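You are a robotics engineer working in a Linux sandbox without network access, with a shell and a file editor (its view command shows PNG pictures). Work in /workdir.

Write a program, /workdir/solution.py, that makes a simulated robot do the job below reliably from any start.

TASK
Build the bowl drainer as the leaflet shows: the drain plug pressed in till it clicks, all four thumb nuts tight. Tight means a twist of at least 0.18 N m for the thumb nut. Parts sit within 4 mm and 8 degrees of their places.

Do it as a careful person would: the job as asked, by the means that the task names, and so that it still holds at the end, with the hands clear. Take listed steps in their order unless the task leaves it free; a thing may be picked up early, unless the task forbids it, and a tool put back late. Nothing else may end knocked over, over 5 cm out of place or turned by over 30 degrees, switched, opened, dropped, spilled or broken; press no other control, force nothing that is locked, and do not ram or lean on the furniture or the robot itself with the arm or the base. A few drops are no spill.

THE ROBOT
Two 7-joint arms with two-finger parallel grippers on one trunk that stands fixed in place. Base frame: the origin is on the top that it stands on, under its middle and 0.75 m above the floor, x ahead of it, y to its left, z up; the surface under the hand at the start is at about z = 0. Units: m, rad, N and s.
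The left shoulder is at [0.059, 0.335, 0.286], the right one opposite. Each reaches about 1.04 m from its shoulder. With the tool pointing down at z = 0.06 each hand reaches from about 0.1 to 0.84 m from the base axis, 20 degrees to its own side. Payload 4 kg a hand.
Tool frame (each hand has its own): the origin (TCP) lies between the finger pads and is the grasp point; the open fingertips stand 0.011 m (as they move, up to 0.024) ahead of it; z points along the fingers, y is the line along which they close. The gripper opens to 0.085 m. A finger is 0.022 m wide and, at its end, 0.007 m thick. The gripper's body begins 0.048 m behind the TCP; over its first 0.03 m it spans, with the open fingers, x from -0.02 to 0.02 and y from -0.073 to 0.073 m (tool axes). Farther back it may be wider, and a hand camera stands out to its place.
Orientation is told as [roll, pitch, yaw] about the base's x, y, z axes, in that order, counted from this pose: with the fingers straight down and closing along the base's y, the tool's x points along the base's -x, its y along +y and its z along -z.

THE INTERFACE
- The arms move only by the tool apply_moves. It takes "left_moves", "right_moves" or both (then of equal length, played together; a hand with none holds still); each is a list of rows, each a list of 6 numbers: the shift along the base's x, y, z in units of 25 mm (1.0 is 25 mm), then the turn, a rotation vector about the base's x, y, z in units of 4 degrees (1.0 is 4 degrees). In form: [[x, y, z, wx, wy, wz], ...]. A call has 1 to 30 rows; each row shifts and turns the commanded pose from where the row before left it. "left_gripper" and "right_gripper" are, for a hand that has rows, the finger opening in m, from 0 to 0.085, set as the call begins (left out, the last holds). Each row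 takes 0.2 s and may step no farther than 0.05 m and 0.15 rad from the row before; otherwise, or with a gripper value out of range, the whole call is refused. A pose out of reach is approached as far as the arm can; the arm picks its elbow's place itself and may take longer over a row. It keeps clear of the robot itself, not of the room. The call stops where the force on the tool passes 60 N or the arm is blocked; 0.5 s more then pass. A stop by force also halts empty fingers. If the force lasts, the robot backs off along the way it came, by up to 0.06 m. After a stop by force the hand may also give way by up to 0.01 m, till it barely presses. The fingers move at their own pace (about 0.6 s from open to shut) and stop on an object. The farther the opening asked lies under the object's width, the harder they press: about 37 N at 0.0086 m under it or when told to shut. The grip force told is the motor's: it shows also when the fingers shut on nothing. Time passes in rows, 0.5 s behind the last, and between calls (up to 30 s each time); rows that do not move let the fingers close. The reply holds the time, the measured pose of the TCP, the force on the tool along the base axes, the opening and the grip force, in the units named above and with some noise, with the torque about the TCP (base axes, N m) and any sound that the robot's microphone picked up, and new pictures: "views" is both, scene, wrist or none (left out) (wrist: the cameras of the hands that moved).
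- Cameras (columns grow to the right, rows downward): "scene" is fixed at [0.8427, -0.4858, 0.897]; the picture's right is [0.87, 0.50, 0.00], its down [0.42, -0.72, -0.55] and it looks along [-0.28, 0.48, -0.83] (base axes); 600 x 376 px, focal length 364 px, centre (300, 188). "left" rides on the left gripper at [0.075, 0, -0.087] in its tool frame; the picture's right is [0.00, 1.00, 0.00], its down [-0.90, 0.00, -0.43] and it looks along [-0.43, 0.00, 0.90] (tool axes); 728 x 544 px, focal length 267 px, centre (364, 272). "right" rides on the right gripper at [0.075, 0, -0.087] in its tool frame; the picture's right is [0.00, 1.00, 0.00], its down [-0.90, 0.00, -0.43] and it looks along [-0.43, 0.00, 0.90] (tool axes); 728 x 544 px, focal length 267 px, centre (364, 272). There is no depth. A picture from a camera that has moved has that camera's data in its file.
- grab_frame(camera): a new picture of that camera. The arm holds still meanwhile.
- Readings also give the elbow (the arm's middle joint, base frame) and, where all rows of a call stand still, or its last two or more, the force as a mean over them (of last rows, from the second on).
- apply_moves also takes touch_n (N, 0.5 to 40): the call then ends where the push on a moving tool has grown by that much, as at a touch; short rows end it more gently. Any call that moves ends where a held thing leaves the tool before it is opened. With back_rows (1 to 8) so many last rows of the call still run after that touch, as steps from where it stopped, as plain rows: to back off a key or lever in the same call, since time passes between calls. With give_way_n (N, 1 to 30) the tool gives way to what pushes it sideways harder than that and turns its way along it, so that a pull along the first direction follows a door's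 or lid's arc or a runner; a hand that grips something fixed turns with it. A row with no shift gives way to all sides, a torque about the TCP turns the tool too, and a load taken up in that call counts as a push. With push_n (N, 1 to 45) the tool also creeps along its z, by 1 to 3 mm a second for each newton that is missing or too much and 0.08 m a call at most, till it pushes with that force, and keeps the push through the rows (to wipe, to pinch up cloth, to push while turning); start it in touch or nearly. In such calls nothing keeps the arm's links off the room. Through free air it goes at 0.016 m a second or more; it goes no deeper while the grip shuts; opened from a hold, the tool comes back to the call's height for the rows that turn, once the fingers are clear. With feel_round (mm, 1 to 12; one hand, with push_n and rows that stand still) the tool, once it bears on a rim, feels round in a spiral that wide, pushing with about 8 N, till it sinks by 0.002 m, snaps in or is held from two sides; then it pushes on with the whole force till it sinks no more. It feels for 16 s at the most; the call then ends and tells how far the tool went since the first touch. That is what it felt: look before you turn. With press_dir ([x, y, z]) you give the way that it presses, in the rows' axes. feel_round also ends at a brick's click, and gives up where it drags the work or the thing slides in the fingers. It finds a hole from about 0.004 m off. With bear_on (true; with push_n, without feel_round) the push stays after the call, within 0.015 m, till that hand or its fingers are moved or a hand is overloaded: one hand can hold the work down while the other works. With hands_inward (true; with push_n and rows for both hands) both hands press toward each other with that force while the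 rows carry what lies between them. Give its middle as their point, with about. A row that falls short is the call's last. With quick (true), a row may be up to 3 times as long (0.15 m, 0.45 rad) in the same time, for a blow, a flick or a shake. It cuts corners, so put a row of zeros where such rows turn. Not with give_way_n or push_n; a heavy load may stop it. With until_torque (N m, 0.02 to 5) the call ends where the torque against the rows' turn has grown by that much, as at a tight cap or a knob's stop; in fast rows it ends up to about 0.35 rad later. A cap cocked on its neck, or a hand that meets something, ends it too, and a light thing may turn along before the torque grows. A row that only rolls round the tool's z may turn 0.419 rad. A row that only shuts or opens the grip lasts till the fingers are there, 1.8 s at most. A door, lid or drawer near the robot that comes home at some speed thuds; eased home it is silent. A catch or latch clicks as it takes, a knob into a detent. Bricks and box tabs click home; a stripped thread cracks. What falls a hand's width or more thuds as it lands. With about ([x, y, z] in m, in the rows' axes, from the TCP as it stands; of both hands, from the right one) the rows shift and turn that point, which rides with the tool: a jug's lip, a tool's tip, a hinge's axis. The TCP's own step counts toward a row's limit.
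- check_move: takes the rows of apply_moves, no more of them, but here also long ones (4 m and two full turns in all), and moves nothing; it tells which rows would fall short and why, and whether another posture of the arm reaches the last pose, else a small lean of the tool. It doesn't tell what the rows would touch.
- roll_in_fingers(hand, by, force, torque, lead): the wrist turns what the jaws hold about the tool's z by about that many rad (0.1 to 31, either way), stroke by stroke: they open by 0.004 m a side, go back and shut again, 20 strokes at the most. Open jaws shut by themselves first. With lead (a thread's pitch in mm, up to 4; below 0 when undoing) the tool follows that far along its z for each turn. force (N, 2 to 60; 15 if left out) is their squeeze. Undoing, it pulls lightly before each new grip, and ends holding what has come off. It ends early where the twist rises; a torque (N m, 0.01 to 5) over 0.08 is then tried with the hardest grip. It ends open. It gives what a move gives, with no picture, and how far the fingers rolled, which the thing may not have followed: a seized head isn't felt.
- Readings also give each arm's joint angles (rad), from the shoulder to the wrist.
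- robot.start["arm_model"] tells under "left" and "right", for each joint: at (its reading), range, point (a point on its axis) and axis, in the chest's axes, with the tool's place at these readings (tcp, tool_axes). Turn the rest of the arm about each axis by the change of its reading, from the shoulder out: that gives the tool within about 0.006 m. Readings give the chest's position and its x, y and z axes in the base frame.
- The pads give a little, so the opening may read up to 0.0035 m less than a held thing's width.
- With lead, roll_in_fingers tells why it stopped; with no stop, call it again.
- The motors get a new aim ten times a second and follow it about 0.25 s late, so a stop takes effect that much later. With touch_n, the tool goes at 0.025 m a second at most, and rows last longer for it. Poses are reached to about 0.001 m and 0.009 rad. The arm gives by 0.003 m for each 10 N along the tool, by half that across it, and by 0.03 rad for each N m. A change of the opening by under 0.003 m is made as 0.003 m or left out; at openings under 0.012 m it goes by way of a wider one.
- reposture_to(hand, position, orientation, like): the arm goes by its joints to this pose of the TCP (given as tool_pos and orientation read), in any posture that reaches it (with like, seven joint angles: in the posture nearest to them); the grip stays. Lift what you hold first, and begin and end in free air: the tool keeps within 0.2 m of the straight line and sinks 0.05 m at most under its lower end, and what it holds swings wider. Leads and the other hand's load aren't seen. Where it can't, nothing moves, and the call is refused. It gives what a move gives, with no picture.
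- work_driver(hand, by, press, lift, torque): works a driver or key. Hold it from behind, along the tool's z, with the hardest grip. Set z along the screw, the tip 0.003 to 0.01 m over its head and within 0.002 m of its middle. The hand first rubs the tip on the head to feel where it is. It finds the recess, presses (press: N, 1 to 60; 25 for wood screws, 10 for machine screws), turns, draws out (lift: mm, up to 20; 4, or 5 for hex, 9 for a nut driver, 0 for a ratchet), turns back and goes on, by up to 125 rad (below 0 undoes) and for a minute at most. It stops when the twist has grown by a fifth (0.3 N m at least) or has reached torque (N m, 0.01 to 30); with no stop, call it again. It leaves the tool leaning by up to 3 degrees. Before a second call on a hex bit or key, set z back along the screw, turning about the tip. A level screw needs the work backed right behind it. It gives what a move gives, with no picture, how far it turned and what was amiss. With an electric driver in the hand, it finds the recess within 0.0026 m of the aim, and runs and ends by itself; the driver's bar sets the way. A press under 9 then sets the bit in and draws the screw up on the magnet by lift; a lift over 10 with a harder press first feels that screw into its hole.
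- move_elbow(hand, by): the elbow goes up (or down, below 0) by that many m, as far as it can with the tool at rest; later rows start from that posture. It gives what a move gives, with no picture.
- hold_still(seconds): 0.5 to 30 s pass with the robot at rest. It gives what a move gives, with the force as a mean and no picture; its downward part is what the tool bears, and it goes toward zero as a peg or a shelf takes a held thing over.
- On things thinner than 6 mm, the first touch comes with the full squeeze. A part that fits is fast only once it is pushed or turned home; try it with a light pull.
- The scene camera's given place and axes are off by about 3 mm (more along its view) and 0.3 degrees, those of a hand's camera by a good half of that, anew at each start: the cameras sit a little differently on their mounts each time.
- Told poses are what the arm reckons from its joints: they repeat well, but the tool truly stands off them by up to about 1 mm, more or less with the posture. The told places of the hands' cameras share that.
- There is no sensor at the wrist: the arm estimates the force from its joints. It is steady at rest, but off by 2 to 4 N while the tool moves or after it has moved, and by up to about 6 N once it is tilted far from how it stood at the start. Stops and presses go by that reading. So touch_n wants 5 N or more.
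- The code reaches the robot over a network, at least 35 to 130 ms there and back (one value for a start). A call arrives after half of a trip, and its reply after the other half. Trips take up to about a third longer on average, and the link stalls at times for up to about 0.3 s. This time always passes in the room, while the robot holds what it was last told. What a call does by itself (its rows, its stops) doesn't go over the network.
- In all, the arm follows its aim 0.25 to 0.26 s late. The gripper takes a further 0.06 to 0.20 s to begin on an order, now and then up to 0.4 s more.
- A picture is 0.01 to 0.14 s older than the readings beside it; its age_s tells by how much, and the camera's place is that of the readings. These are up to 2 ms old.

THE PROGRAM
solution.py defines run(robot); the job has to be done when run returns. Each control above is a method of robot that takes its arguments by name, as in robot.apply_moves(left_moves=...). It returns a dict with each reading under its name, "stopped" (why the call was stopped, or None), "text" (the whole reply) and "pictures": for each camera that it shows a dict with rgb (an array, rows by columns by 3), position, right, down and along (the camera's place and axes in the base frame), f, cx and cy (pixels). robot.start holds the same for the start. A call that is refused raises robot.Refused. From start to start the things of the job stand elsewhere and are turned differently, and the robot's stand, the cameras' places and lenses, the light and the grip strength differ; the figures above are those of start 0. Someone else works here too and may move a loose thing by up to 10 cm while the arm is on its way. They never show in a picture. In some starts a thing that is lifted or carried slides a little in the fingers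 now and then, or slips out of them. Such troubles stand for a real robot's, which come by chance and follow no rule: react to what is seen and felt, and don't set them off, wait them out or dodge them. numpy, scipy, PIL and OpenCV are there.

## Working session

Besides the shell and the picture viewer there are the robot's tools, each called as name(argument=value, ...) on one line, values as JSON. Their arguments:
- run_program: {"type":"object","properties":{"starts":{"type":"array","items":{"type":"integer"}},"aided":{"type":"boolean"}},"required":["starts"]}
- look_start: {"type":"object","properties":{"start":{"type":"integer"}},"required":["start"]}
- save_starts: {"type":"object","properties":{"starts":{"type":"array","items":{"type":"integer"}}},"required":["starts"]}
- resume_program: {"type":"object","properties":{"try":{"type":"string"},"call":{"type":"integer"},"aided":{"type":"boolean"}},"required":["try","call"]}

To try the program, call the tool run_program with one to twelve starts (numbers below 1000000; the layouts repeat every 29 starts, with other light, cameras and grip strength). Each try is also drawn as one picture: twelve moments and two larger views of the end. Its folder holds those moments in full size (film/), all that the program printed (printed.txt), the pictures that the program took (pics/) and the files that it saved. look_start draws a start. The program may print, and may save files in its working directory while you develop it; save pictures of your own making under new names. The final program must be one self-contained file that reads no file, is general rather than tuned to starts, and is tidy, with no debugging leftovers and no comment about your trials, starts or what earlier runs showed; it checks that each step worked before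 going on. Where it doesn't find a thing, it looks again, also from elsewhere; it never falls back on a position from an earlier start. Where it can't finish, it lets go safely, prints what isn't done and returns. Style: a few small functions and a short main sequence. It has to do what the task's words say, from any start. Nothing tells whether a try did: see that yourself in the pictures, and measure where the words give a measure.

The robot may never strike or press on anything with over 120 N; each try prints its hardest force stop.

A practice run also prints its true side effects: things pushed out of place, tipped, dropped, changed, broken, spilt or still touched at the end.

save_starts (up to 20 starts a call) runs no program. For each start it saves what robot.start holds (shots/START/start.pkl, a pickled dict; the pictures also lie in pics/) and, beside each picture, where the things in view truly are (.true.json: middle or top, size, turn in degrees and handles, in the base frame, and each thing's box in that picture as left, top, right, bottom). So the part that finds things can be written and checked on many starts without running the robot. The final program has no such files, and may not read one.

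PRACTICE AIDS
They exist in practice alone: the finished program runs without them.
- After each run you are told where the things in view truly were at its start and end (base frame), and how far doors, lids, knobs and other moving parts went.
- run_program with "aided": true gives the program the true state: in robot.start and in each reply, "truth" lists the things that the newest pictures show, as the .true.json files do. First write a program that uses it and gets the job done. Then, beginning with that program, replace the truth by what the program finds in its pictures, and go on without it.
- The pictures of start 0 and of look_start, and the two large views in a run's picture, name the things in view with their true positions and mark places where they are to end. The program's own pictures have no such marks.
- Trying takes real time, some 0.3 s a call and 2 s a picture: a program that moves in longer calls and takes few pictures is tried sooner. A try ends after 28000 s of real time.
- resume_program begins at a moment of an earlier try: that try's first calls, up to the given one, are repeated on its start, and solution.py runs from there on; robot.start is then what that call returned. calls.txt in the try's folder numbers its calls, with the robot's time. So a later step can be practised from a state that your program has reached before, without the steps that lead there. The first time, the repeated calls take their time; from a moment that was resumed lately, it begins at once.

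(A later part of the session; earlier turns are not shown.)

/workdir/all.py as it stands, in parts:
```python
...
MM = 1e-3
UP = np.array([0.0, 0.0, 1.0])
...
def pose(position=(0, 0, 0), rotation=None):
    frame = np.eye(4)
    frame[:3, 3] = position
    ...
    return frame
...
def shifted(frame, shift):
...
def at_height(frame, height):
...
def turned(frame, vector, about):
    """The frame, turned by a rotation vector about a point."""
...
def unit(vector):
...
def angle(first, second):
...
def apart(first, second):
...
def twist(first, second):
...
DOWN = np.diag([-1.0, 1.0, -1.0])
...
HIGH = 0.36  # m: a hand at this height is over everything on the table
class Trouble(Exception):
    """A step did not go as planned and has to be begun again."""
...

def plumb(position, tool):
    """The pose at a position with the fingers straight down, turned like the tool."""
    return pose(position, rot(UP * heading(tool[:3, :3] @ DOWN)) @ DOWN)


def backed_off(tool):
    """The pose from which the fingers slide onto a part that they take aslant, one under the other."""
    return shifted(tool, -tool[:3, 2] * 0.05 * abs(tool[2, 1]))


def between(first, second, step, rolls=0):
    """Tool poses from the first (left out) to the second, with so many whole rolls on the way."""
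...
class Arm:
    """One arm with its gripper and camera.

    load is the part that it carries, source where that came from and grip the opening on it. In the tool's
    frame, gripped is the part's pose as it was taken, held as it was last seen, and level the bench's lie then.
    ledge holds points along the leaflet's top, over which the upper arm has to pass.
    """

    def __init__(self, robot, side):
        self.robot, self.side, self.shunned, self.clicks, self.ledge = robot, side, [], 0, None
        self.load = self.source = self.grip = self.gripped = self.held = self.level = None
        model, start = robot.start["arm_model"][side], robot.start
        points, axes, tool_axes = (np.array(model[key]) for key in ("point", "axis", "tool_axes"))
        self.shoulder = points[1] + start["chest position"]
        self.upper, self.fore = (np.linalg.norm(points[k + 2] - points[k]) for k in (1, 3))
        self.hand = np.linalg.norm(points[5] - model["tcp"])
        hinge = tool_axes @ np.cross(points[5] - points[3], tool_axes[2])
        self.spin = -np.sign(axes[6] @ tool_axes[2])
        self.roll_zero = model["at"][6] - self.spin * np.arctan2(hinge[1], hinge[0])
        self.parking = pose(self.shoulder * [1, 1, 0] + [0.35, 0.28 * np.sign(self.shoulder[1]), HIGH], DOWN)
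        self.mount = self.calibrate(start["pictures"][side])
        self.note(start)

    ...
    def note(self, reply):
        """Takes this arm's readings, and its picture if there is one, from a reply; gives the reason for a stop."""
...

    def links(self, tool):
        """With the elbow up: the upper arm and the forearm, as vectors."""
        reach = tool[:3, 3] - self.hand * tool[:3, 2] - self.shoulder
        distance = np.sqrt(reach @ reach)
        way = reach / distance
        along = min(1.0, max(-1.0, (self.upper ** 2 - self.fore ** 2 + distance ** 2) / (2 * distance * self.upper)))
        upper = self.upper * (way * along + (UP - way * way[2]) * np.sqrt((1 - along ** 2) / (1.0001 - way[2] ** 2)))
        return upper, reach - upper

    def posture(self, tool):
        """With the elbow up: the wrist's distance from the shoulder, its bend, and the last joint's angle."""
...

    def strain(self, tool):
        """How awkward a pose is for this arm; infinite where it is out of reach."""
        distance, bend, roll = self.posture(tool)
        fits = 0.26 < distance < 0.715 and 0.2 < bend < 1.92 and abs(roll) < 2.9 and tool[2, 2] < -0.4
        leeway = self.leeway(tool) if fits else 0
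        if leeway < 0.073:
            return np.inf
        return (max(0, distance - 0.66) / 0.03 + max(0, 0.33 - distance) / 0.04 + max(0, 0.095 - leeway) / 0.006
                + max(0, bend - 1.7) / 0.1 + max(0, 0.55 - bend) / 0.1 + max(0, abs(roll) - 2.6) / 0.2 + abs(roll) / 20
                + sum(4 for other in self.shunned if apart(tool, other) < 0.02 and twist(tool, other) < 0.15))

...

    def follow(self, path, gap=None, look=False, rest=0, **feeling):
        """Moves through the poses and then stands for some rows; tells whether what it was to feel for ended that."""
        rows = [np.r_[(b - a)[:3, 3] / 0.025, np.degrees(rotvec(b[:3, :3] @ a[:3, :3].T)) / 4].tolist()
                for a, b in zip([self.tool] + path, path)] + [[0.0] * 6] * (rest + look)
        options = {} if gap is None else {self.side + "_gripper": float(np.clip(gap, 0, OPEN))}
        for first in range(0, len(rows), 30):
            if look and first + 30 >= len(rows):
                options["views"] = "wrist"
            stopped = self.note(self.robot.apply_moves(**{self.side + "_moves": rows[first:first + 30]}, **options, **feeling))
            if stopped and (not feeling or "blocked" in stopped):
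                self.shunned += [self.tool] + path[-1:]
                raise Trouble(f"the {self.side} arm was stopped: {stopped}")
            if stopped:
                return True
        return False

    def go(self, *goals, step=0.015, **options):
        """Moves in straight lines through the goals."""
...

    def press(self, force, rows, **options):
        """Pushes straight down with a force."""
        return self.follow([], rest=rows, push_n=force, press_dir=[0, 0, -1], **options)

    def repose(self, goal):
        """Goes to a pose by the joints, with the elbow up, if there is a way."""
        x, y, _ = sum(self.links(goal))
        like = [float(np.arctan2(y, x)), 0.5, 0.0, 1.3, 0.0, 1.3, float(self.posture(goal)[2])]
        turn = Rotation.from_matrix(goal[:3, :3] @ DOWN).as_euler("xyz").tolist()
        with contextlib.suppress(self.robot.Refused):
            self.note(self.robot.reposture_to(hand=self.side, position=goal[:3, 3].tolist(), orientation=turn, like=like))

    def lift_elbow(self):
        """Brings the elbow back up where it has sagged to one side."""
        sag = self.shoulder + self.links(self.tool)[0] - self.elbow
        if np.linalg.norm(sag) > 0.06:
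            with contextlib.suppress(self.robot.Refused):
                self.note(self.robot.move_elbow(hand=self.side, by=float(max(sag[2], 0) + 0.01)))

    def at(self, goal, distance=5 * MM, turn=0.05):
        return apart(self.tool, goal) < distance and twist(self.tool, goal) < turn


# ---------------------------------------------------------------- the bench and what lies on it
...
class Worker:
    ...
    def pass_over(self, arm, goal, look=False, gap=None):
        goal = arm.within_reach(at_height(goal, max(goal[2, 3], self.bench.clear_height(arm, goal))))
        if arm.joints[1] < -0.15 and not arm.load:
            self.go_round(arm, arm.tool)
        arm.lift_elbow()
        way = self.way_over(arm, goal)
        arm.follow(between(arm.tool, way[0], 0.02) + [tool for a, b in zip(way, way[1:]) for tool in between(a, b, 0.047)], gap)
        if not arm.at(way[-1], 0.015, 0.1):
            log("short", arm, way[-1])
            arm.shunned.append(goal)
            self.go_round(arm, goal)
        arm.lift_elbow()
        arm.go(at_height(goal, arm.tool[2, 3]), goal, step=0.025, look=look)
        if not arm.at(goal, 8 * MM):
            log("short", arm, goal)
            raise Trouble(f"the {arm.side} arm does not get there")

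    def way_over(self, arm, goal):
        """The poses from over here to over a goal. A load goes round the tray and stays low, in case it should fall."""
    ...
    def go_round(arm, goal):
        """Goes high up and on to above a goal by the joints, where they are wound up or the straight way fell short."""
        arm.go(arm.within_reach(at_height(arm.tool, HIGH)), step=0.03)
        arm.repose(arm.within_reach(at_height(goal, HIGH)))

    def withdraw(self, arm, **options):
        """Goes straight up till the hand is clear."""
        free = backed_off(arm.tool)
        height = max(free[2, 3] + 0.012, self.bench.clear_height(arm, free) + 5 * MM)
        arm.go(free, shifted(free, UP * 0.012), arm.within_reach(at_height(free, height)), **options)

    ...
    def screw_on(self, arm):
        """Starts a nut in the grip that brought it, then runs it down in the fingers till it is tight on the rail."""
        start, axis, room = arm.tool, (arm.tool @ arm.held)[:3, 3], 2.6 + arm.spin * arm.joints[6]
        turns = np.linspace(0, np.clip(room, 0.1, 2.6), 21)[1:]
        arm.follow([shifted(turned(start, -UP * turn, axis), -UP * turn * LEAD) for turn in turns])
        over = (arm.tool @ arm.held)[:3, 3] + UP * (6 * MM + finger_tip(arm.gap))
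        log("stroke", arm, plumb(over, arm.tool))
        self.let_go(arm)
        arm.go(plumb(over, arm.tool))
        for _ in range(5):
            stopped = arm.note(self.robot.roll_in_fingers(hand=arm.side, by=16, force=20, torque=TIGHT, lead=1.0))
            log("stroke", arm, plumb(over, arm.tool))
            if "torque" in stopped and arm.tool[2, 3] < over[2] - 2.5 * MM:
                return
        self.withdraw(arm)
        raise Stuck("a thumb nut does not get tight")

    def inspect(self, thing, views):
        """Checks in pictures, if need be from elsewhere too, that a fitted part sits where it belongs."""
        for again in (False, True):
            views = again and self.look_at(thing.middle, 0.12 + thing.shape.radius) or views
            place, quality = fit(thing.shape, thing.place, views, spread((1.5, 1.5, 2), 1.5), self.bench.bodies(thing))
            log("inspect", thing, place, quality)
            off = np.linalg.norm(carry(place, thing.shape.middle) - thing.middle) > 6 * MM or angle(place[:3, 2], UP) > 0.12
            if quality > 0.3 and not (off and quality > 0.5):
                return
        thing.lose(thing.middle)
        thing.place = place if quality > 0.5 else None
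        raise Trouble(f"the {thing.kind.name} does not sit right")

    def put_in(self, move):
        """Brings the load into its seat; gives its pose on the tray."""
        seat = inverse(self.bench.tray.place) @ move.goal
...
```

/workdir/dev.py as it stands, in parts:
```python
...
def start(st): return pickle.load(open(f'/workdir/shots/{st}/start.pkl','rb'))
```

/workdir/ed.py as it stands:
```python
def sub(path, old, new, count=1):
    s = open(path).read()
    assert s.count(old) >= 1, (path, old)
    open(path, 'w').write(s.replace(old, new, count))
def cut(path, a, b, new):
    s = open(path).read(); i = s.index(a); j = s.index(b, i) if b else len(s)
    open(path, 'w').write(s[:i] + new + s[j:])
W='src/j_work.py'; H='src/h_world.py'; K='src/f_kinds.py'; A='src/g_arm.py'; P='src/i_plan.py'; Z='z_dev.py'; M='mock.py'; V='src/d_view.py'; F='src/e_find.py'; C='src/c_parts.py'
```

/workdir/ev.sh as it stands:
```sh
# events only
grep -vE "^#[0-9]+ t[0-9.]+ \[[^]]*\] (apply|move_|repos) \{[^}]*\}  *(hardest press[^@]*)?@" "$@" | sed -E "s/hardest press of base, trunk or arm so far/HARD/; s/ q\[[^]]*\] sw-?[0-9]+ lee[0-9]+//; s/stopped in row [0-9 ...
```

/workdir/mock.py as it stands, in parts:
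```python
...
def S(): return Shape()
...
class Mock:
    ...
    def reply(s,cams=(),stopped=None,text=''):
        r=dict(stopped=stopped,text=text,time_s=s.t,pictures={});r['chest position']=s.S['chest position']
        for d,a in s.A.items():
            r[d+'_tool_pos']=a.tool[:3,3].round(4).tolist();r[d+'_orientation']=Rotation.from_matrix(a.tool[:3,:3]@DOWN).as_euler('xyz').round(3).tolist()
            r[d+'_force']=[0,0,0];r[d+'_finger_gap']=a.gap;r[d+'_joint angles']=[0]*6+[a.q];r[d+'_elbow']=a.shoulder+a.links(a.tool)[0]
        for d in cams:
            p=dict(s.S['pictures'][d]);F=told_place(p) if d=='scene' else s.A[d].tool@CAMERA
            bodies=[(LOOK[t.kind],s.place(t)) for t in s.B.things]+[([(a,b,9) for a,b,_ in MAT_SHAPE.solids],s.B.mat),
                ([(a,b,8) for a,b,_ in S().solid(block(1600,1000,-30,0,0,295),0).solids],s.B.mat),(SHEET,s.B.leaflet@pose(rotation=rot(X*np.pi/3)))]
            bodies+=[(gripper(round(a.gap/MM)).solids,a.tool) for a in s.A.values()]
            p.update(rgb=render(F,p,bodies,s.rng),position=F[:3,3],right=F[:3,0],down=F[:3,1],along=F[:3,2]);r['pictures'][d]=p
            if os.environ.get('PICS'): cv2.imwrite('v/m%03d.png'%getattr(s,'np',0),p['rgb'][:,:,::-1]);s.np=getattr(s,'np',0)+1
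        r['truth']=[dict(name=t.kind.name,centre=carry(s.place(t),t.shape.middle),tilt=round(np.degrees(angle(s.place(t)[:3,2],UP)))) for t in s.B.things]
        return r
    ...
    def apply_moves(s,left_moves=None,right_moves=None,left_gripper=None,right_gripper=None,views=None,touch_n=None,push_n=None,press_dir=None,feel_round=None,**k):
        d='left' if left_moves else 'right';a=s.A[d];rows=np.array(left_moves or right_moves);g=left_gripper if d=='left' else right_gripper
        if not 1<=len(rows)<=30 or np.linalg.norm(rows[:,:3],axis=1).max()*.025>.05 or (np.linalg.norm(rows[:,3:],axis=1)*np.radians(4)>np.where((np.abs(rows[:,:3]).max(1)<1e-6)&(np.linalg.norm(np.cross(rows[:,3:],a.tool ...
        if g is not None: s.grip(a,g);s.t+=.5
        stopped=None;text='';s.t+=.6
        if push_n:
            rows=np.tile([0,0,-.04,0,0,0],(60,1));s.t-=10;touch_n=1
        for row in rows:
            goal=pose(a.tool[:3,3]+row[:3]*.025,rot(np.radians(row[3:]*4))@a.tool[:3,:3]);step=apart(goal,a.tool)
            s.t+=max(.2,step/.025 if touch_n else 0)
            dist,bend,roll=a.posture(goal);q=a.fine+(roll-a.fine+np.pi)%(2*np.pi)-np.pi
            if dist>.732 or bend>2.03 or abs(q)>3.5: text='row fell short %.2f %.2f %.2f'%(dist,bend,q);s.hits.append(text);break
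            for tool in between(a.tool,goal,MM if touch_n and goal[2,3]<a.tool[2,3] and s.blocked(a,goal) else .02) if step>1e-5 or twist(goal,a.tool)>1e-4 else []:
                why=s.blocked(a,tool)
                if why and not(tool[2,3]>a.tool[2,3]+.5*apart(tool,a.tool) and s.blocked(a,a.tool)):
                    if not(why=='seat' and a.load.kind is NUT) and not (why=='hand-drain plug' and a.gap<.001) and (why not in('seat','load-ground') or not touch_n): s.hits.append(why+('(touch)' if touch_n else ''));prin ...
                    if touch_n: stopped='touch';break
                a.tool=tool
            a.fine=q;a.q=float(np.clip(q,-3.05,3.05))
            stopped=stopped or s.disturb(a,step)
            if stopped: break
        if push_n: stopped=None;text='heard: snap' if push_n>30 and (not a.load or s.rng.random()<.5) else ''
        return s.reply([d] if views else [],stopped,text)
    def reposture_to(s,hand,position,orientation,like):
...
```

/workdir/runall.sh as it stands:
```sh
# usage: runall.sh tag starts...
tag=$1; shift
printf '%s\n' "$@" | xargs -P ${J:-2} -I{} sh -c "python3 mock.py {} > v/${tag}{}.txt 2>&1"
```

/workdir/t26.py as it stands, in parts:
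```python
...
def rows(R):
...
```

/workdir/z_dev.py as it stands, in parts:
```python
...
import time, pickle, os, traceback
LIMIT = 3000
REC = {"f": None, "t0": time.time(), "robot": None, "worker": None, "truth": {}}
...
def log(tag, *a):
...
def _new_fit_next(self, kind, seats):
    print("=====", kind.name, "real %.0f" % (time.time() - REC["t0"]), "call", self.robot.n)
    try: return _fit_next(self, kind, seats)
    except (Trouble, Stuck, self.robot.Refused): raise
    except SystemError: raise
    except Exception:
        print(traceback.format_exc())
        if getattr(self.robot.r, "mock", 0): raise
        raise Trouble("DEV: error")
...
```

```bash
cd /workdir && cat jl.sh; grep -n -E "REFUSED|repos" runs/009_start*/printed.txt runs/008_start*/printed.txt | cut -c1-420; grep -n -E "roll_" runs/008_start*/printed.txt | cut -c1-420
```

```text
# joints log: jl.sh file from to
awk -v a=$2 -v b=$3 '/^#/{n=substr($1,2)+0} n>=a&&n<=b' $1 | grep -E "^#|=====|Once|short" | sed -E "s/hardest press of base, trunk or arm so far: [0-9]+ N \| stops so far: [0-9]+//; s/stopped in row [0-9]+ \((left|right) hand\): the force on the tool changed by as much as was asked/TOUCH/; s/_moves//; s/'//g; s/\[[0-9.]+\+[0-9.]+s\] //; s/apply //; s/(left|right) hand out of reach, approached as far as the arm can/OOR/; s/\(1 is at the shoulder\)//; s/(left|right)_gripper/g/; s/, views: wrist/ V/; s/ t[0-9.]+//; s/hand: //" | cut -c1-230
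runs/009_start0/printed.txt:174:REFUSED reposture_to {'hand': 'left', 'position': [0.608625889154947, 0.04398797966008362, 0.36], 'orientation': [-3.3306690738754696e-16, 0.7834671197031553, 1.0999999999999996], 'like': [-0.14818528518438018, 0.5, 0.0, 1.3, 0.0, 1.3, 1.7010452852869324]} it found no way there; nothing moved
runs/009_start0/printed.txt:182:REFUSED reposture_to {'hand': 'left', 'position': [0.5918210748101365, 0.09301553407009898, 0.36], 'orientation': [-0.0012066973054227007, -0.7840044351169834, -0.09769517214573895], 'like': [-0.6115086484973187, 0.5, 0.0, 1.3, 0.0, 1.3, 2.188418667004351]} it found no way there; nothing moved
runs/009_start0/printed.txt:206:REFUSED reposture_to {'hand': 'left', 'position': [0.6031604168702634, 0.04464272655831518, 0.36], 'orientation': [0.0, -0.5776244539253428, -2.0415926535897926], 'like': [-0.22222906446857235, 0.5, 0.0, 1.3, 0.0, 1.3, -1.4699475513193407]} it found no way there; nothing moved
runs/009_start0/printed.txt:224:#135 t370.9 [0.0+13.3s] repos {'hand': 'left'}  hardest press of base, trunk or arm so far: 54 N | stops so far: 1 @ p[524, 389, 360] q[-0.25, 0.27, 0.47, 1.69, -0.93, 1.38, -1.26] sw8 lee156
runs/009_start0/printed.txt:299:#183 t498.3 [0.0+5.0s] repos {'hand': 'right'}  hardest press of base, trunk or arm so far: 54 N | stops so far: 1 @ p[410, -615, 360] q[-0.59, 0.33, 0.16, 1.28, -0.06, 1.53, -2.41] sw-3 lee185
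runs/009_start4/printed.txt:76:#34 t106.2 [0.0+1.7s] repos {'hand': 'right'} stopped (right hand): the arm was blocked (upper arm on something outside) the right upper arm leant on something, up to 50 N | hardest press of base, trunk or arm so far: 43 N | stops so far: 2 | stopped (right hand): the arm was blocked (upper arm on something outside); the commanded pose is now the measured one @ p[344, -383, 362] q[1.4, 
runs/008_start14/printed.txt:428:#231 t643.6 [0.0+232.2s] roll_ {'hand': 'right', 'by': 16, 'force': 20, 'torque': 0.26, 'lead': 1.0}  fingers rolled: 16.005 | strokes: 6 @ p[447, -161, 185] q[0.21, 0.43, -0.29, 1.76, 0.14, 0.99, -0.35] sw8 lee184
runs/008_start14/printed.txt:429:#232 t699.6 [0.0+212.2s] roll_ {'hand': 'right', 'by': 16, 'force': 20, 'torque': 0.26, 'lead': 1.0} the twist at the wrist rose to the torque asked for fingers rolled: 10.175 | strokes: 6 | stopped: the twist at the wrist rose to the torque asked for @ p[448, -161, 185] q[0.89, 0.46, 0.68, 1.78, -0.32, 1.03, -1.09] sw-18 lee184
runs/008_start14/printed.txt:470:#254 t823.8 [0.0+206.5s] roll_ {'hand': 'right', 'by': 16, 'force': 20, 'torque': 0.26, 'lead': 1.0}  fingers rolled: 16.005 | strokes: 6 @ p[538, -70, 185] q[0.4, 0.67, -0.16, 1.31, 0.1, 1.18, -0.45] sw7 lee164
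runs/008_start14/printed.txt:471:#255 t891.5 [0.0+254.6s] roll_ {'hand': 'right', 'by': 16, 'force': 20, 'torque': 0.26, 'lead': 1.0} the twist at the wrist rose to the torque asked for fingers rolled: 13.963 | strokes: 7 | stopped: the twist at the wrist rose to the torque asked for @ p[539, -70, 184] q[0.52, 0.67, 0.04, 1.31, -0.02, 1.18, -0.82] sw-1 lee164
runs/008_start14/printed.txt:543:#299 t1077.1 [0.0+239.6s] roll_ {'hand': 'right', 'by': 16, 'force': 20, 'torque': 0.26, 'lead': 1.0}  fingers rolled: 16.005 | strokes: 6 @ p[594, -310, 186] q[-0.03, 0.64, -0.13, 1.37, 0.1, 1.14, -0.26] sw5 lee172
runs/008_start7/printed.txt:422:#236 t655.3 [0.0+174.3s] roll_ {'hand': 'left', 'by': 16, 'force': 20, 'torque': 0.26, 'lead': 1.0}  fingers rolled: 16.005 | strokes: 6 @ p[528, 68, 186] q[0.51, 0.63, 0.01, 1.36, -0.02, 1.14, 0.18] sw-0 lee162
runs/008_start7/printed.txt:423:#237 t718.1 [0.0+252.7s] roll_ {'hand': 'left', 'by': 16, 'force': 20, 'torque': 0.26, 'lead': 1.0}  fingers rolled: 15.882 | strokes: 6 @ p[528, 70, 184] q[0.04, 0.81, -0.91, 1.35, 0.64, 1.28, 3.02] sw-38 lee162
runs/008_start7/printed.txt:424:#238 t745.0 [0.0+88.3s] roll_ {'hand': 'left', 'by': 16, 'force': 20, 'torque': 0.26, 'lead': 1.0} the twist at the wrist rose to the torque asked for fingers rolled: 2.356 | strokes: 3 | stopped: the twist at the wrist rose to the torque asked for @ p[528, 69, 185] q[0.16, 0.73, -0.64, 1.35, 0.43, 1.21, 1.99] sw-26 lee162
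runs/008_start7/printed.txt:459:#259 t863.0 [0.0+195.0s] roll_ {'hand': 'left', 'by': 16, 'force': 20, 'torque': 0.26, 'lead': 1.0}  fingers rolled: 16.005 | strokes: 6 @ p[399, 68, 185] q[0.52, 0.42, -0.18, 1.75, 0.07, 0.98, 0.75] sw-5 lee168
runs/008_start7/printed.txt:460:#260 t928.9 [0.0+209.3s] roll_ {'hand': 'left', 'by': 16, 'force': 20, 'torque': 0.26, 'lead': 1.0} the twist at the wrist rose to the torque asked for fingers rolled: 12.619 | strokes: 7 | stopped: the twist at the wrist rose to the torque asked for @ p[400, 70, 184] q[0.24, 0.48, -0.56, 1.74, 0.27, 1.0, 0.87] sw-16 lee168
runs/008_start7/printed.txt:542:#307 t1113.7 [0.0+246.3s] roll_ {'hand': 'left', 'by': 16, 'force': 20, 'torque': 0.26, 'lead': 1.0}  fingers rolled: 16.005 | strokes: 6 @ p[399, -141, 185] q[0.83, 0.76, -0.24, 1.16, 0.16, 1.25, 0.65] sw-11 lee143
```

```bash
cd /workdir && sh jl.sh runs/009_start0/printed.txt 104 137 | cut -c1-200; sh jl.sh runs/009_start4/printed.txt 28 38 | cut -c1-220
```

```text
#104 {left: 11}   @ p[629, 58, 360] q[0.01, 0.63, -0.47, 0.99, 2.97, -1.28, 2.87] sw-19 lee138
#105 {left: 28 V}  OOR: row 3 (row 3: joint 5, 7 at its end ; short by 0.002 m and 0.14 rad) @ p[632, 55, 361] q[-0.04, 0.7, -0.61, 0.91, 3.06, -1.35, 3.06] sw-27 lee137
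   short d[-19.9  17.8 306.9] r[20.6 40.  84.2] F [ 0.3 -1.5 -0.8] M [ 180.   80. -120.] gap 25.5 j7 3.06
Once more, as the left arm does not get there.
#106 move_ {left, by: 0.0244}  OOR: row 1 @ p[632, 55, 361] q[-0.04, 0.7, -0.61, 0.91, 3.06, -1.35, 3.06] sw-26 lee137
#107 {left: 30}  OOR: row 2 (row 2: joint 5, 7 at its end ; short by 0.036 m and 0.035 rad) @ p[631, 55, 350] q[-0.04, 0.71, -0.61, 0.94, 3.05, -1.32, 3.07] sw-26 lee137
   short d[ 39.4 -38.4 295. ] r[  74.4  -56.2 -153.2] F [-0.5 -1.7 -1. ] M [ 290. -140.  -40.] gap 25.5 j7 3.07
#108 {left: 1}   @ p[632, 54, 360] q[-0.04, 0.7, -0.6, 0.91, 3.05, -1.34, 3.06] sw-26 lee137
#109 move_ {left, by: 0.0236}  OOR: row 1 @ p[631, 54, 360] q[-0.04, 0.7, -0.6, 0.91, 3.05, -1.35, 3.06] sw-26 lee137
#110 {left: 30}   @ p[591, 93, 220] q[1.21, 0.51, 0.84, 2.01, 2.36, -0.06, 0.29] sw23 lee138
#111 {left: 8 V}   @ p[591, 93, 56] q[0.72, 0.8, 0.16, 2.1, 2.59, 0.52, 0.04] sw6 lee121
#112 {left: 10, touch_n: 6}   @ p[593, 93, 34] q[0.7, 0.86, 0.13, 2.08, 2.6, 0.55, 0.02] sw5 lee118
#113 {left: 1, g: 0.0365}   @ p[592, 93, 31] q[0.7, 0.86, 0.13, 2.08, 2.6, 0.56, 0.02] sw5 lee118
#114 {left: 5 V}   @ p[592, 93, 60] q[0.71, 0.79, 0.16, 2.09, 2.56, 0.49, 0.07] sw5 lee122
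===== upset thumb nut 0.0 2.416541212146499 real 699 call 114
#115 {left: 7, g: 0.085} stopped in row 7 (left hand): the arm was blocked (upper arm on something outside) the left upper arm leant on something, up to 53 N |  @ p[596, 78, 63] q[1.47, 1.4, 1.4, 1.65
Once more, as the left arm was stopped: stopped in row 7 (left hand): the arm was blocked (upper arm on something outside); the commanded pose is now the measured one.
===== upset drain plug -0.06 4.171098623699555 real 704 call 115
#116 move_ {left, by: 0.2021}  OOR: row 1 | the left upper arm leant on something, up to 46 N |  @ p[596, 78, 63] q[1.32, 1.11, 0.94, 1.65, 3.0, -0.48, -1.32] sw45 lee108
#117 {left: 20, g: 0.085}   @ p[537, 394, 151] q[-0.43, 1.08, 0.26, 1.12, 2.3, -1.87, -0.54] sw12 lee157
#118 {left: 6 V}   @ p[536, 395, 53] q[-0.44, 1.25, 0.26, 1.09, 2.29, -1.77, -0.45] sw13 lee157
#119 {left: 1, g: 0.042}   @ p[536, 394, 52] q[-0.45, 1.21, 0.26, 1.2, 2.24, -1.7, -0.44] sw13 lee158
#120 {left: 6, touch_n: 9}   @ p[536, 395, 31] q[-0.46, 1.25, 0.26, 1.18, 2.22, -1.68, -0.43] sw13 lee158
#121 {left: 1, g: 0.0196}   @ p[536, 395, 31] q[-0.46, 1.25, 0.26, 1.18, 2.22, -1.68, -0.43] sw13 lee158
#122 {left: 24}  OOR: row 20 (row 20: joint 7 at its end ; short by 0.018 m and 0.14 rad) |  @ p[622, 119, 70] q[0.47, 1.3, 1.12, 1.12, 1.6, -1.85, -3.06] sw59 lee133
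   short d[-28.3  85.1  14.7] r[-15.9 -21.7 -29.6] F [ 1.4 -0.3  0.4] M [ 190.  170. -210.] gap 27.5 j7 -3.06
#123 {left: 10}  OOR: row 1 (row 1: joint 7 at its end ; short by 0.022 m and 0.0 rad) |  @ p[622, 118, 77] q[0.46, 1.26, 1.08, 1.11, 1.64, -1.83, -3.06] sw57 lee133
#124 move_ {left, by: 0.0928}  OOR: row 1 |  @ p[622, 118, 77] q[0.46, 1.26, 1.08, 1.11, 1.64, -1.83, -3.06] sw57 lee133
#125 {left: 8 V}  OOR: row 1 (row 1: joint 7 at its end ; short by 0.015 m and 0.122 rad) |  @ p[622, 118, 77] q[0.46, 1.26, 1.08, 1.11, 1.64, -1.83, -3.06] sw57 lee133
   short d[-28.1  84.1  22.3] r[-15.9 -22.  -29.9] F [ 0.5 -1.3 -1.1] M [ -60.   80. -170.] gap 27.5 j7 -3.06
Once more, as the left arm does not get there.
#126 move_ {left, by: 0.0929}  OOR: row 1 |  @ p[622, 118, 77] q[0.46, 1.26, 1.08, 1.11, 1.64, -1.83, -3.06] sw57 lee133
#127 {left: 18}   @ p[536, 396, 55] q[-0.39, 1.22, 0.4, 1.2, 2.14, -1.77, -0.39] sw20 lee158
#128 move_ {left, by: 0.0242}   @ p[535, 396, 56] q[-0.5, 1.2, 0.16, 1.2, 2.3, -1.66, -0.48] sw8 lee158
#129 {left: 3 V}   @ p[535, 394, 49] q[-0.51, 1.21, 0.16, 1.2, 2.3, -1.65, -0.47] sw7 lee158
#130 {left: 8, touch_n: 6}   @ p[536, 396, 31] q[-0.51, 1.25, 0.16, 1.17, 2.3, -1.65, -0.46] sw8 lee158
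#131 {left: 1, g: 0.0385}   @ p[536, 396, 31] q[-0.51, 1.25, 0.16, 1.17, 2.3, -1.65, -0.47] sw8 lee158
#132 {left: 4 V}   @ p[535, 396, 54] q[-0.5, 1.21, 0.16, 1.19, 2.3, -1.67, -0.48] sw8 lee158
===== upset drain plug -0.06 2.400583215046552 real 788 call 132
#133 {left: 29, g: 0.085}  OOR: row 26 (row 26: joint 7 at its end ; short by 0.0 m and 0.122 rad) |  @ p[527, 389, 93] q[0.07, 1.11, 1.16, 1.93, 1.6, -1.81, -3.06] sw55 lee159
   short d[ 2.3 -0.   0.1] r[  9.6 -16.4 -26.5] F [-0.7 -1.3  0.5] M [400. 100. -60.] gap 84.7 j7 -3.06
#134 {left: 9}  OOR: row 1 (row 1: joint 7 at its end ; short by 0.025 m and 0.0 rad) |  @ p[526, 388, 98] q[0.07, 1.09, 1.14, 1.94, 1.61, -1.78, -3.06] sw53 lee159
#135 repos {left}   @ p[524, 389, 360] q[-0.25, 0.27, 0.47, 1.69, -0.93, 1.38, -1.26] sw8 lee156
#136 {left: 15 V}   @ p[525, 388, 49] q[-0.41, 0.85, 0.3, 2.02, -1.43, 1.02, -0.37] sw12 lee159
#137 {left: 1, g: 0.042}   @ p[525, 389, 49] q[-0.41, 0.85, 0.3, 2.02, -1.43, 1.02, -0.36] sw11 lee159
#28 {right: 3 V}  OOR: row 2 (row 2: the arm would meet the other arm; short by 0.013 m and 0.0 rad) @ p[210, 95, 116] q[1.78, 0.93, 0.34, 1.4, 0.34, 1.37, 0.76] sw-14 lee144
   short d[ 0.3 -0.2 13.6] r[ 0.3 -0.2  0.1] F [-0.5 -0.1  1. ] M [ 20.  80. 190.] gap 85.3 j7 0.76
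Once more, as the right arm does not get there.
===== upset wire hoop -0.07 10.954244567504837 real 248 call 28
#29 {right: 2, g: 0.085}  OOR: row 2 (row 2: the arm would meet the other arm; short by 0.014 m and 0.0 rad) @ p[210, 95, 116] q[1.78, 0.93, 0.34, 1.4, 0.34, 1.37, 0.76] sw-14 lee144
#30 {right: 3 V}  OOR: row 2 (row 2: the arm would meet the other arm; short by 0.014 m and 0.0 rad) @ p[210, 95, 116] q[1.78, 0.93, 0.34, 1.4, 0.34, 1.37, 0.76] sw-14 lee144
   short d[ 0.3 -0.2 13.6] r[ 0.3 -0.2  0.1] F [-0.5  0.2  0.8] M [-30.  80. 170.] gap 85.3 j7 0.76
Once more, as the right arm does not get there.
===== upset drain plug -0.06 4.845752396806371 real 253 call 30
#31 {right: 30}   @ p[301, -234, 320] q[1.86, -0.28, 0.74, 2.07, 0.6, 1.43, -1.43] sw19 lee195
#32 {right: 22} stopped in row 11 (right hand): the arm was blocked (upper arm on something outside) the right upper arm leant on something, up to 41 N |  @ p[345, -387, 321] q[1.43, -0.5, 0.92, 2.03, 0.64, 1.4, -2.04] s
Once more, as the right arm was stopped: stopped in row 11 (right hand): the arm was blocked (upper arm on something outside); the commanded pose is now the measured one.
===== upset drain plug -0.06 4.845752396806371 real 265 call 32
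#33 {right: 2}  the right upper arm leant on something, up to 27 N |  @ p[345, -386, 360] q[1.42, -0.5, 0.85, 1.92, 0.61, 1.52, -2.01] sw42 lee194
#34 repos {right} stopped (right hand): the arm was blocked (upper arm on something outside) the right upper arm leant on something, up to 50 N |  | stopped (right hand): the arm was blocked (upper arm on something outsi
#35 move_ {right, by: 0.048}  the right upper arm leant on something, up to 6 N |  @ p[344, -383, 363] q[0.7, -0.27, 0.52, 1.9, 0.34, 1.32, -1.61] sw14 lee194
#36 {right: 14}   @ p[406, -614, 360] q[-0.03, 0.44, 1.08, 1.32, -0.39, 1.6, -2.09] sw-31 lee186
#37 move_ {right, by: 0.0314}   @ p[406, -614, 360] q[-0.27, 0.35, 0.64, 1.32, -0.21, 1.54, -2.26] sw-15 lee186
#38 {right: 2}   @ p[407, -614, 360] q[-0.27, 0.36, 0.64, 1.31, -0.21, 1.55, -2.27] sw-16 lee185
```

```bash
cd /workdir && cp -r src src_bak_2150 && cat > e1.py <<'EOF'
from ed import *
sub(A, '''    ledge holds points along the leaflet's top, over which the upper arm has to pass.
''', '''    ledge holds points along the leaflet's top, over which the upper arm has to pass, and give is how far
    the last push has left the arm's aim under the tool.
''')
sub(A, "self.robot, self.side, self.shunned, self.clicks, self.ledge = robot, side, [], 0, None",
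       "self.robot, self.side, self.shunned, self.clicks, self.ledge, self.give = robot, side, [], 0, None, 0.0")
sub(A, "        self.spin = -np.sign(axes[6] @ tool_axes[2])\n", "        self.swivel, self.spin = np.sign(axes[0][2]), -np.sign(axes[6] @ tool_axes[2])\n")
sub(A, '''def backed_off(tool):''', '''def righted(tool, share):
    """The pose with that share of the fingers' lean taken out."""
    return turned(tool, unit(np.cross(tool[:3, 2], -UP)) * angle(tool[:3, 2], -UP) * share, tool[:3, 3])


def backed_off(tool):''')
cut(A, '''def plumb(position, tool):''', '''def righted(''', '''def plumb(position, tool):
    """The pose at a position with the fingers straight down, turned like the tool."""
    return pose(position, righted(tool, 1)[:3, :3])


''')
cut(A, "    def links(self, tool):", "        distance = np.sqrt(reach @ reach)", '''    def reach(self, tool):
        """From the shoulder to the wrist."""
        return tool[:3, 3] - self.hand * tool[:3, 2] - self.shoulder

    def links(self, tool):
        """With the elbow up: the upper arm and the forearm, as vectors."""
        reach = self.reach(tool)
''')
cut(A, "    def strain(self, tool):", "    def follow(self", '''    def wrist_strain(self, tool):
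        """How near the wrist comes to standing straight or bending upward, where the joints would swing round."""
        upper, fore = self.links(tool)
        across, ahead = unit(np.cross(upper, fore)), tool[:3, 2]
        slew = np.arctan2(abs(ahead @ across), ahead @ np.cross(across, fore) / self.fore)
        return max(0, slew - 1.2) / 0.15 + max(0, 0.55 - angle(ahead, fore)) / 0.1

    def strain(self, tool):
        """How awkward a pose is for this arm; infinite where it is out of reach."""
        distance, bend, roll = self.posture(tool)
        if not (0.26 < distance < 0.715 and bend < 1.92 and abs(roll) < 2.9 and tool[2, 2] < -0.4):
            return np.inf
        leeway, wrist, from_other_arm = self.leeway(tool), self.wrist_strain(tool), self.reach(tool) + 2 * self.shoulder * Y
        if leeway < 0.073 or wrist > 4.2 or np.hypot(*from_other_arm[:2]) < 0.21 or apart(self.within_reach(tool), tool) > MM:
            return np.inf
        return (max(0, distance - 0.66) / 0.03 + max(0, 0.33 - distance) / 0.04 + max(0, 0.095 - leeway) / 0.006
                + max(0, bend - 1.7) / 0.1 + wrist + max(0, abs(roll) - 2.6) / 0.2 + abs(roll) / 20
                + sum(4 for other in self.shunned if np.hypot(*(tool - other)[:2, 3]) < 0.02 and twist(tool, other) < 0.15))

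    def within_reach(self, tool):
        """The pose, moved in from beyond arm's length, or out from where the upper arm would lean back."""
        reach = self.reach(tool)
        radius = np.hypot(*reach[:2])
        inner = 0.04 + np.sqrt(max(self.fore ** 2 - (self.upper - reach[2]) ** 2, 0))
        outer = np.sqrt(max(0.718 ** 2 - reach[2] ** 2, 0.01))
        return shifted(tool, (np.clip(radius, inner, outer) / radius - 1) * reach * [1, 1, 0])

    def sweep(self, goal, posts):
        """The poses from here to a goal by way of some points, turning as the wrist and the last joint allow."""
        corners = np.array([self.tool[:3, 3], *posts, goal[:3, 3]])
        lengths = np.r_[0, np.cumsum(np.linalg.norm(np.diff(corners, axis=0), axis=1) + 1e-6)]

        def poses(upright, rolls=0):
            turns = [self.tool] + between(self.tool, pose(corners[0] + X * lengths[-1], goal[:3, :3]), 0.04, rolls)
            return [pose([np.interp(share * lengths[-1], lengths, line) for line in corners.T],
                         righted(turn, upright * min(1, 3 * share, 3 - 3 * share))[:3, :3])
                    for share, turn in zip(np.linspace(0, 1, len(turns)), turns)]
        upright = min((0, 1), key=lambda upright: max(map(self.wrist_strain, poses(upright))) + 0.3 * upright)
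        rolls = np.unwrap([self.joints[6]] + [self.posture(tool)[2] for tool in poses(upright)])
        return poses(upright, self.spin * np.round(rolls[-1] / (2 * np.pi)))

''')
cut(A, "    def press(self, force", "    def lift_elbow(self", '''    def press(self, force, rows, **options):
        """Pushes straight down with a force."""
        self.give = force * 0.6 * MM
        return self.follow([], rest=rows, push_n=force, press_dir=[0, 0, -1], **options)

    def rise(self, *goals, **options):
        """Moves through the goals, making up for the give of the last push."""
        give, self.give = self.give, 0.0
        self.go(*(shifted(goal, UP * give) for goal in goals), **options)

    def wound_up(self):
        """Whether the upper arm leans back or the wrist has turned over."""
        return self.joints[1] < -0.15 or abs(self.joints[4]) > 2.4 or self.joints[5] < 0.1

    def repose(self, goal):
        """Goes to a pose by the joints, with the elbow up, if there is a way."""
        x, y, _ = self.reach(goal)
        like = [float(self.swivel * np.arctan2(y, x)), 0.5, 0.0, 1.3, 0.0, 1.3, float(self.posture(goal)[2])]
        turn = Rotation.from_matrix(goal[:3, :3] @ DOWN).as_euler("xyz").tolist()
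        with contextlib.suppress(self.robot.Refused):
            self.note(self.robot.reposture_to(hand=self.side, position=goal[:3, 3].tolist(), orientation=turn, like=like))

''')
cut(W, "        if arm.joints[1] < -0.15 and not arm.load:", "        arm.lift_elbow()\n        arm.go(at_height(goal, arm.tool[2, 3]), goal, step=0.025", '''        for again in (False, True):
            if again or arm.wound_up():
                self.go_round(arm, goal if again else arm.tool)
            arm.lift_elbow()
            way = self.way_over(arm, goal)
            arm.follow(between(arm.tool, way[0], 0.02) + [tool for a, b in zip(way, way[1:]) for tool in between(a, b, 0.047)], gap)
            if arm.at(way[-1], 0.015, 0.1):
                break
            log("short", arm, way[-1])
            arm.shunned.append(goal)
        else:
            raise Trouble(f"the {arm.side} arm does not get there")
''')
sub(W, '''            log("short", arm, goal)
''', '''            log("short", arm, goal)
            arm.shunned.append(goal)
''')
sub(W, "        arm.repose(arm.within_reach(at_height(goal, HIGH)))", "        arm.repose(arm.within_reach(at_height(righted(goal, 1), HIGH)))")
sub(W, "        arm.go(free, shifted(free, UP * 0.012), arm.within", "        arm.rise(free, shifted(free, UP * 0.012), arm.within")
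sub(W, "        arm.go(plumb(over, arm.tool))\n", "        arm.rise(plumb(over, arm.tool))\n        arm.go(plumb(over, arm.tool), step=2 * MM)\n")
sub(Z, 'if getattr(self.robot.r, "mock", 0): raise', 'if type(self.robot.r).__name__ == "Mock": raise')
sub(Z, "LIMIT = 3000", "LIMIT = 6600")
sub(M, "r[d+'_joint angles']=[0]*6+[a.q]", "r[d+'_joint angles']=[0]*5+[1,a.q]")
sub(M, "            if dist>.732 or", "            if a.wrist_strain(goal)>4.5: s.hits.append('wrist %.0f'%a.wrist_strain(goal))\n            if apart(a.within_reach(goal),goal)>.02: s.hits.append('inner')\n            if dist>.732 or")
sub(M, "        if push_n:\n            rows=", "        if not push_n and np.abs(rows).max()>0 and getattr(a,'pushed',0) and rows[:,2].sum()>0:\n            rows=rows.copy();left=a.pushed*.6*MM/.025;a.pushed=0\n            for row in rows: t=min(left,max(row[2],0));row[2]-=t;left-=t\n        if push_n:\n            a.pushed=push_n\n            rows=")
EOF
python3 e1.py && grep -n "mock" z_odd.py; sed -i 's/getattr(\(self\.\)\?robot\.r, *"mock", *0)/(type(\1robot.r).__name__ == "Mock")/' z_odd.py; grep -n -i "mock" z_odd.py; cat t16.py; python3 -c "
import pickle;S=pickle.load(open('shots/0/start.pkl','rb'))
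for d in('left','right'): print(S['arm_model'][d]['axis'][0], S['arm_model'][d]['at'][0], S['arm_model'][d]['point'][5])"
```

```text
45:                if kind is RAIL and getattr(robot.r, "mock", 0):
45:                if kind is RAIL and (type(robot.r).__name__ == "Mock"):
from mock import *
import time
lib.log=lambda *a:None
for st in map(int,sys.argv[1:]):
  m=Mock(st);B=m.B;arms=list(m.A.values())
  print('spots',[(s[:2]/MM).round().astype(int).tolist() for s in B.free_spots(NUT.shape)[:8]],B.mat[:2,3])
  for kind,seats in LEAFLET_STEPS:
    t=B.loose(kind)[0]
    for o,seat in zip(B.loose(kind)[1:],seats[1:]): o.seat=seat;o.place=B.tray.place@seat
    for rest in (kind.rests[1:] or kind.rests)*(kind.name.split()[-1] in os.environ.get('K',kind.name)):
        res=[];t0=time.time()
        for k in range(6):
            t.place=None;spots=B.free_spots(kind.shape);spot=spots[(3*k)%min(len(spots),14)]
            t.place=flat(*spot[:2],0,k*1.13)@rest;n='X'
            try:
                for i in range(5):
                    mv=next_move(B,arms,kind,seats[:1])
                    if mv.seat is not None: n=str(i);break
                    t.place=B.grounded(kind.shape,kind.levelled(mv.goal))
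            except Trouble: n='T%d@%s'%(i,(spot[:2]/MM).round().astype(int).tolist())
            res.append(n)
        print(st,kind.name,round(np.degrees(np.arccos(rest[2,2]))),res,'%.1fs'%((time.time()-t0)/6),flush=True)
    t.seat=seats[0];t.place=B.tray.place@seats[0]
[0.0, 0.0, -1.0] -0.09861 [0.421, 0.1843, 0.3515]
[0.0, 0.0, 1.0] 0.00087 [0.4358, -0.1467, 0.2705]
```

```bash
cd /workdir && (J=1 sh runall.sh n 20 6 14 2 > /dev/null 2>&1 &) ; sh ev.sh runs/009_start0/printed.txt | awk '/upset drain plug/{c++} c>=3' | head -70 | cut -c1-200; ls runs/009_start0/pics/*.png | wc -l; grep -n "views" runs/009_start0/calls.txt | wc -l; head -5 runs/009_start0/calls.txt | cut -c1-200
```

```text
===== upset drain plug -1.0 2.207475617734948 real 880 call 144
   relocate drain plug q0.52 d[ 3.7  6.  -0. ] r[0.1 0.  2.1] err [-0.8  0.4  0.3] tilt 94/94
   find drain plug [(0.4, [674, 22, 20], 94), (0.51, [647, 26, 20], 94), (0.52, [647, 26, 20], 94), (0.51, [647, 26, 20], 94)]
   load q0.65 d[ 0.6 -0.1  0.6] r[-0.1  0.   0.1] err [ 0.2  1.1 -0. ] tilt 180/179
   find drain plug [(0.74, [583, 0, 16], 0), (0.7, [583, 0, 16], 0), (0.3, [654, -73, 20], 94), (0.37, [553, 21, 20], 93)]
===== recover drain plug real 1011 call 163
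   plan drain plug 0.01 right 
   hold 0.0 [ 0.   0.  34.8] 0.0286 from 0.0 to 0.0
   relocate drain plug q0.40 d[3.5 1.8 0. ] r[-0.1  0.1 -2.4] err [ 3.   2.9 -0.6] tilt 0/180
   find drain plug [(0.39, [586, 2, 16], 0), (0.39, [586, 2, 16], 0), (0.39, [586, 2, 16], 0)]
   load q0.19 d[2.3 0.2 0.3] r[0.1 0.1 0. ] err [2.6 5.8 1.4] tilt 0/173
   tray drip tray q0.65 d[-0.2  0.4 -0.2] r[-0.  0.  0.] err [ 0.2  0.7 -0.2] tilt 0/0
#172 t473.6 {right: 6, touch_n: 7} TOUCH HARD: 54 N | st: 1 @ p[508, 126, 61]
   lowered d[0.1 0.6 3.2] r[-0.1  0.2  0.1] F [-0.2  0.6  1.9] M [-150.  180.   10.] gap 24.4 j7 0.09
   pressed d[2.8 2.2 2.6] r[-0.2 -0.8 -0.1] F [-7.3 -5.2 33.1] M [-870.  170.   40.] gap 24.4 j7 0.08
   tray drip tray q0.61 d[2.1 1.6 0.2] r[ 0.  -0.  -0.2] err [0.3 0.4 0.1] tilt 0/0
   inspect drain plug q0.81 d[0.2 0.4 2.7] r[-2.4  2.8  0.7] err [ 0.4  1.1 -5.6] tilt 4/180
#178 t483.5 {right: 5, touch_n: 7} TOUCH HARD: 54 N | st: 1 @ p[509, 125, 69]
   lowered d[-0.3  0.   7.6] r[-0.1 -0.1  0.1] F [-0.7  0.6  0.5] M [-280.  -90.  -70.] gap 0.0 j7 -0.16
   pressed d[3.8 3.8 7.1] r[ 0.7 -0.6  0.3] F [-7.  -8.  42.2] M [-550.  630.  130.] gap 0.0 j7 -0.15
The drain plug is pressed down as far as it goes, but no click was heard.
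DEV DONE drain plug
===== upset spoon holder 0.0 3.644389843623311 real 1119 call 180
   short d[ -3.6  -5.2 -16.2] r[ 0.2 -0.7 -0.5] F [-0.7  0.2 -0.3] M [-110.   40. -100.] gap 0.0 j7 -1.97
   relocate spoon holder q0.89 d[-0.3 -0.2  0.3] r[-0.2  0.3 -0. ] err [-0.3 -0.1  0.1] tilt 0/0
   load q0.77 d[0.  0.  0.2] r[ 0.2 -0.1 -0.4] err [-0.4 -0.9  0.4] tilt 90/90
#193 t520.6 {left: 8, touch_n: 6} TOUCH HARD: 54 N | st: 1 @ p[647, 28, 56]
   find spoon holder [(0.48, [650, 18, 32], 90), (0.33, [654, 24, 41], 0)]
   find spoon holder []
   find spoon holder []
   find spoon holder []
   find spoon holder []
   find spoon holder [(0.31, [648, 1, 32], 90)]
   find spoon holder []
   find spoon holder []
   find spoon holder []
   find spoon holder []
   find spoon holder []
   find spoon holder []
   find spoon holder []
   find spoon holder []
   find spoon holder []
   find spoon holder []
   find spoon holder []
   find spoon holder []
   find spoon holder []
   find spoon holder []
   find spoon holder []
   find spoon holder []
   find spoon holder [(0.41, [646, 19, 32], 90)]
   find spoon holder [(0.33, [646, 19, 32], 89)]
   find spoon holder []
   find spoon holder []
   find spoon holder []
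   find spoon holder []
   find spoon holder []
   find spoon holder []
   find spoon holder []
   find spoon holder []
   find spoon holder []
   find spoon holder []
   find spoon holder []
   find spoon holder []
   find spoon holder []
   find spoon holder []
   find spoon holder []
   find spoon holder []
   find spoon holder []
   find spoon holder []
   find spoon holder []
93
0
1 8.9 s apply_moves
2 12.6 s apply_moves
3 13.6 s apply_moves
4 14.7 s move_elbow
5 21.3 s apply_moves
```

```bash
cd /workdir && ls runs/009_start0/pics | head -12 | tr '\n' ' '; cat >> lib.py <<'EOF'
import re
def call_pics(run):
    files=sorted(f[:-4] for f in os.listdir(f'/workdir/runs/{run}/pics') if f.endswith('.png') and not f.startswith('000'))
    calls=[int(l[1:].split()[0]) for l in open(f'/workdir/runs/{run}/printed.txt') if l.startswith('#') and "'views'" in l]
    return dict(zip(calls,files))
EOF
python3 -c "
from lib import *
d=call_pics('009_start0');print(len(d),{k:v for k,v in d.items() if 144<k<200})
d=call_pics('009_start4');print(len(d),{k:v for k,v in d.items() if 140<k<200})"; cat mont.py; sh jl.sh runs/009_start0/printed.txt 152 175 | cut -c1-100
```

```text
000_left.json 000_left.png 000_right.json 000_right.png 000_scene.json 000_scene.png 011_right.json 011_right.png 015_right.json 015_right.png 017_right.json 017_right.png 90 {152: '188_right', 158: '194_right', 161: '198_right', 163: '200_right', 165: '202_right', 170: '208_right', 174: '212_right', 175: '213_right', 186: '225_left', 192: '232_left', 195: '235_left', 197: '237_left', 199: '239_left'}
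71 {145: '176_left', 148: '179_left', 150: '182_left', 152: '184_left', 154: '186_left', 156: '188_left', 158: '191_left', 160: '193_left', 165: '198_left', 167: '201_left', 169: '203_left', 171: '205_left', 173: '208_left', 175: '210_left', 177: '212_left', 179: '214_left', 181: '217_left', 183: '219_left', 185: '221_left', 187: '223_left', 189: '226_left', 191: '228_left', 193: '230_left', 195: '232_left', 197: '235_left', 199: '237_left'}
import sys,cv2,numpy as np
def mont(files,cols,out,scale=1.0):
    ims=[cv2.imread(f) if isinstance(f,str) else f for f in files]
    ims=[cv2.resize(i,None,fx=scale,fy=scale,interpolation=cv2.INTER_AREA if scale<1 else cv2.INTER_CUBIC) for i in ims]
    h=max(i.shape[0] for i in ims);w=max(i.shape[1] for i in ims)
    rows=(len(ims)+cols-1)//cols
    M=np.zeros((rows*h,cols*w,3),np.uint8)
    for k,i in enumerate(ims):
        r,c=divmod(k,cols);M[r*h:r*h+i.shape[0],c*w:c*w+i.shape[1]]=i
    cv2.imwrite(out,M)
if __name__=='__main__':
    mont(sys.argv[4:],int(sys.argv[2]),sys.argv[1],float(sys.argv[3]))
#152 {right: 4 V}   @ p[650, 6, 49] q[0.13, 1.31, -0.3, 0.68, -0.42, 1.35, 1.91] sw19 lee116
#153 {right: 1, g: 0.042}   @ p[655, 11, 49] q[0.16, 1.36, -0.3, 0.56, -0.41, 1.43, 1.89] sw19 lee11
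#154 {right: 4, touch_n: 9}   @ p[655, 12, 37] q[0.16, 1.37, -0.3, 0.57, -0.41, 1.4, 1.91] sw19 lee1
#155 {right: 1, g: 0.0196}   @ p[655, 12, 36] q[0.15, 1.36, -0.3, 0.59, -0.41, 1.39, 1.9] sw19 lee11
#156 {right: 14}   @ p[569, 8, 53] q[1.35, 1.09, 0.72, 1.53, 0.3, 0.58, 1.42] sw-35 lee114
#157 move_ {right, by: 0.0501}   @ p[569, 7, 53] q[1.14, 1.0, 0.34, 1.52, 0.82, 0.72, 1.04] sw-15 le
#158 {right: 3 V}   @ p[569, 7, 55] q[1.14, 0.99, 0.34, 1.52, 0.82, 0.72, 1.05] sw-15 lee115
#159 {right: 9, touch_n: 6}   @ p[570, 7, 35] q[1.14, 1.03, 0.34, 1.5, 0.81, 0.72, 1.03] sw-15 lee10
#160 {right: 1, g: 0.0385}   @ p[570, 7, 34] q[1.14, 1.03, 0.33, 1.5, 0.81, 0.72, 1.03] sw-15 lee109
#161 {right: 4 V}   @ p[570, 7, 59] q[1.13, 0.98, 0.32, 1.5, 0.81, 0.75, 1.07] sw-14 lee115
#162 {right: 7, g: 0.085}   @ p[621, -21, 117] q[0.39, 0.97, -0.27, 0.95, 0.24, 1.25, 1.99] sw15 lee
#163 {right: 3 V}   @ p[620, -22, 116] q[0.39, 0.97, -0.27, 0.96, 0.24, 1.24, 1.99] sw15 lee125
===== recover drain plug real 1011 call 163
#164 {right: 15, g: 0.085}   @ p[583, 1, 68] q[0.63, 0.96, 0.16, 1.12, -0.15, 1.08, 0.27] sw-6 lee12
#165 {right: 3 V}   @ p[582, 0, 69] q[0.63, 0.95, 0.16, 1.14, -0.14, 1.06, 0.28] sw-6 lee123
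#166 {right: 1, g: 0.042}   @ p[586, 2, 69] q[0.64, 0.96, 0.17, 1.1, -0.16, 1.09, 0.23] sw-7 lee121
#167 {right: 7, touch_n: 9}   @ p[586, 2, 40] q[0.63, 1.0, 0.16, 1.12, -0.16, 1.03, 0.24] sw-7 lee11
#168 {right: 1, g: 0.0196}   @ p[586, 2, 41] q[0.63, 1.0, 0.16, 1.12, -0.16, 1.03, 0.24] sw-7 lee116
#169 {right: 9}   @ p[508, 123, 77] q[0.85, 0.99, 0.14, 1.02, -0.13, 1.14, 0.07] sw-5 lee112
#170 {right: 3 V}   @ p[508, 123, 77] q[0.85, 0.99, 0.14, 1.02, -0.13, 1.14, 0.07] sw-5 lee112
#171 {right: 1}   @ p[507, 126, 71] q[0.87, 0.96, 0.17, 1.09, -0.16, 1.05, 0.08] sw-7 lee115
#172 {right: 6, touch_n: 7} TOUCH  @ p[508, 126, 61] q[0.86, 0.98, 0.16, 1.09, -0.16, 1.04, 0.09] sw
#173 {right: 5, push_n: 35}   @ p[510, 128, 61] q[0.87, 0.98, 0.17, 1.09, -0.15, 1.02, 0.08] sw-7 le
#174 {right: 2, g: 0.0391 V}   @ p[510, 127, 61] q[0.87, 0.98, 0.17, 1.09, -0.15, 1.02, 0.08] sw-7 l
#175 {right: 4 V}   @ p[508, 126, 59] q[0.86, 0.98, 0.16, 1.1, -0.15, 1.02, 0.08] sw-6 lee113
```

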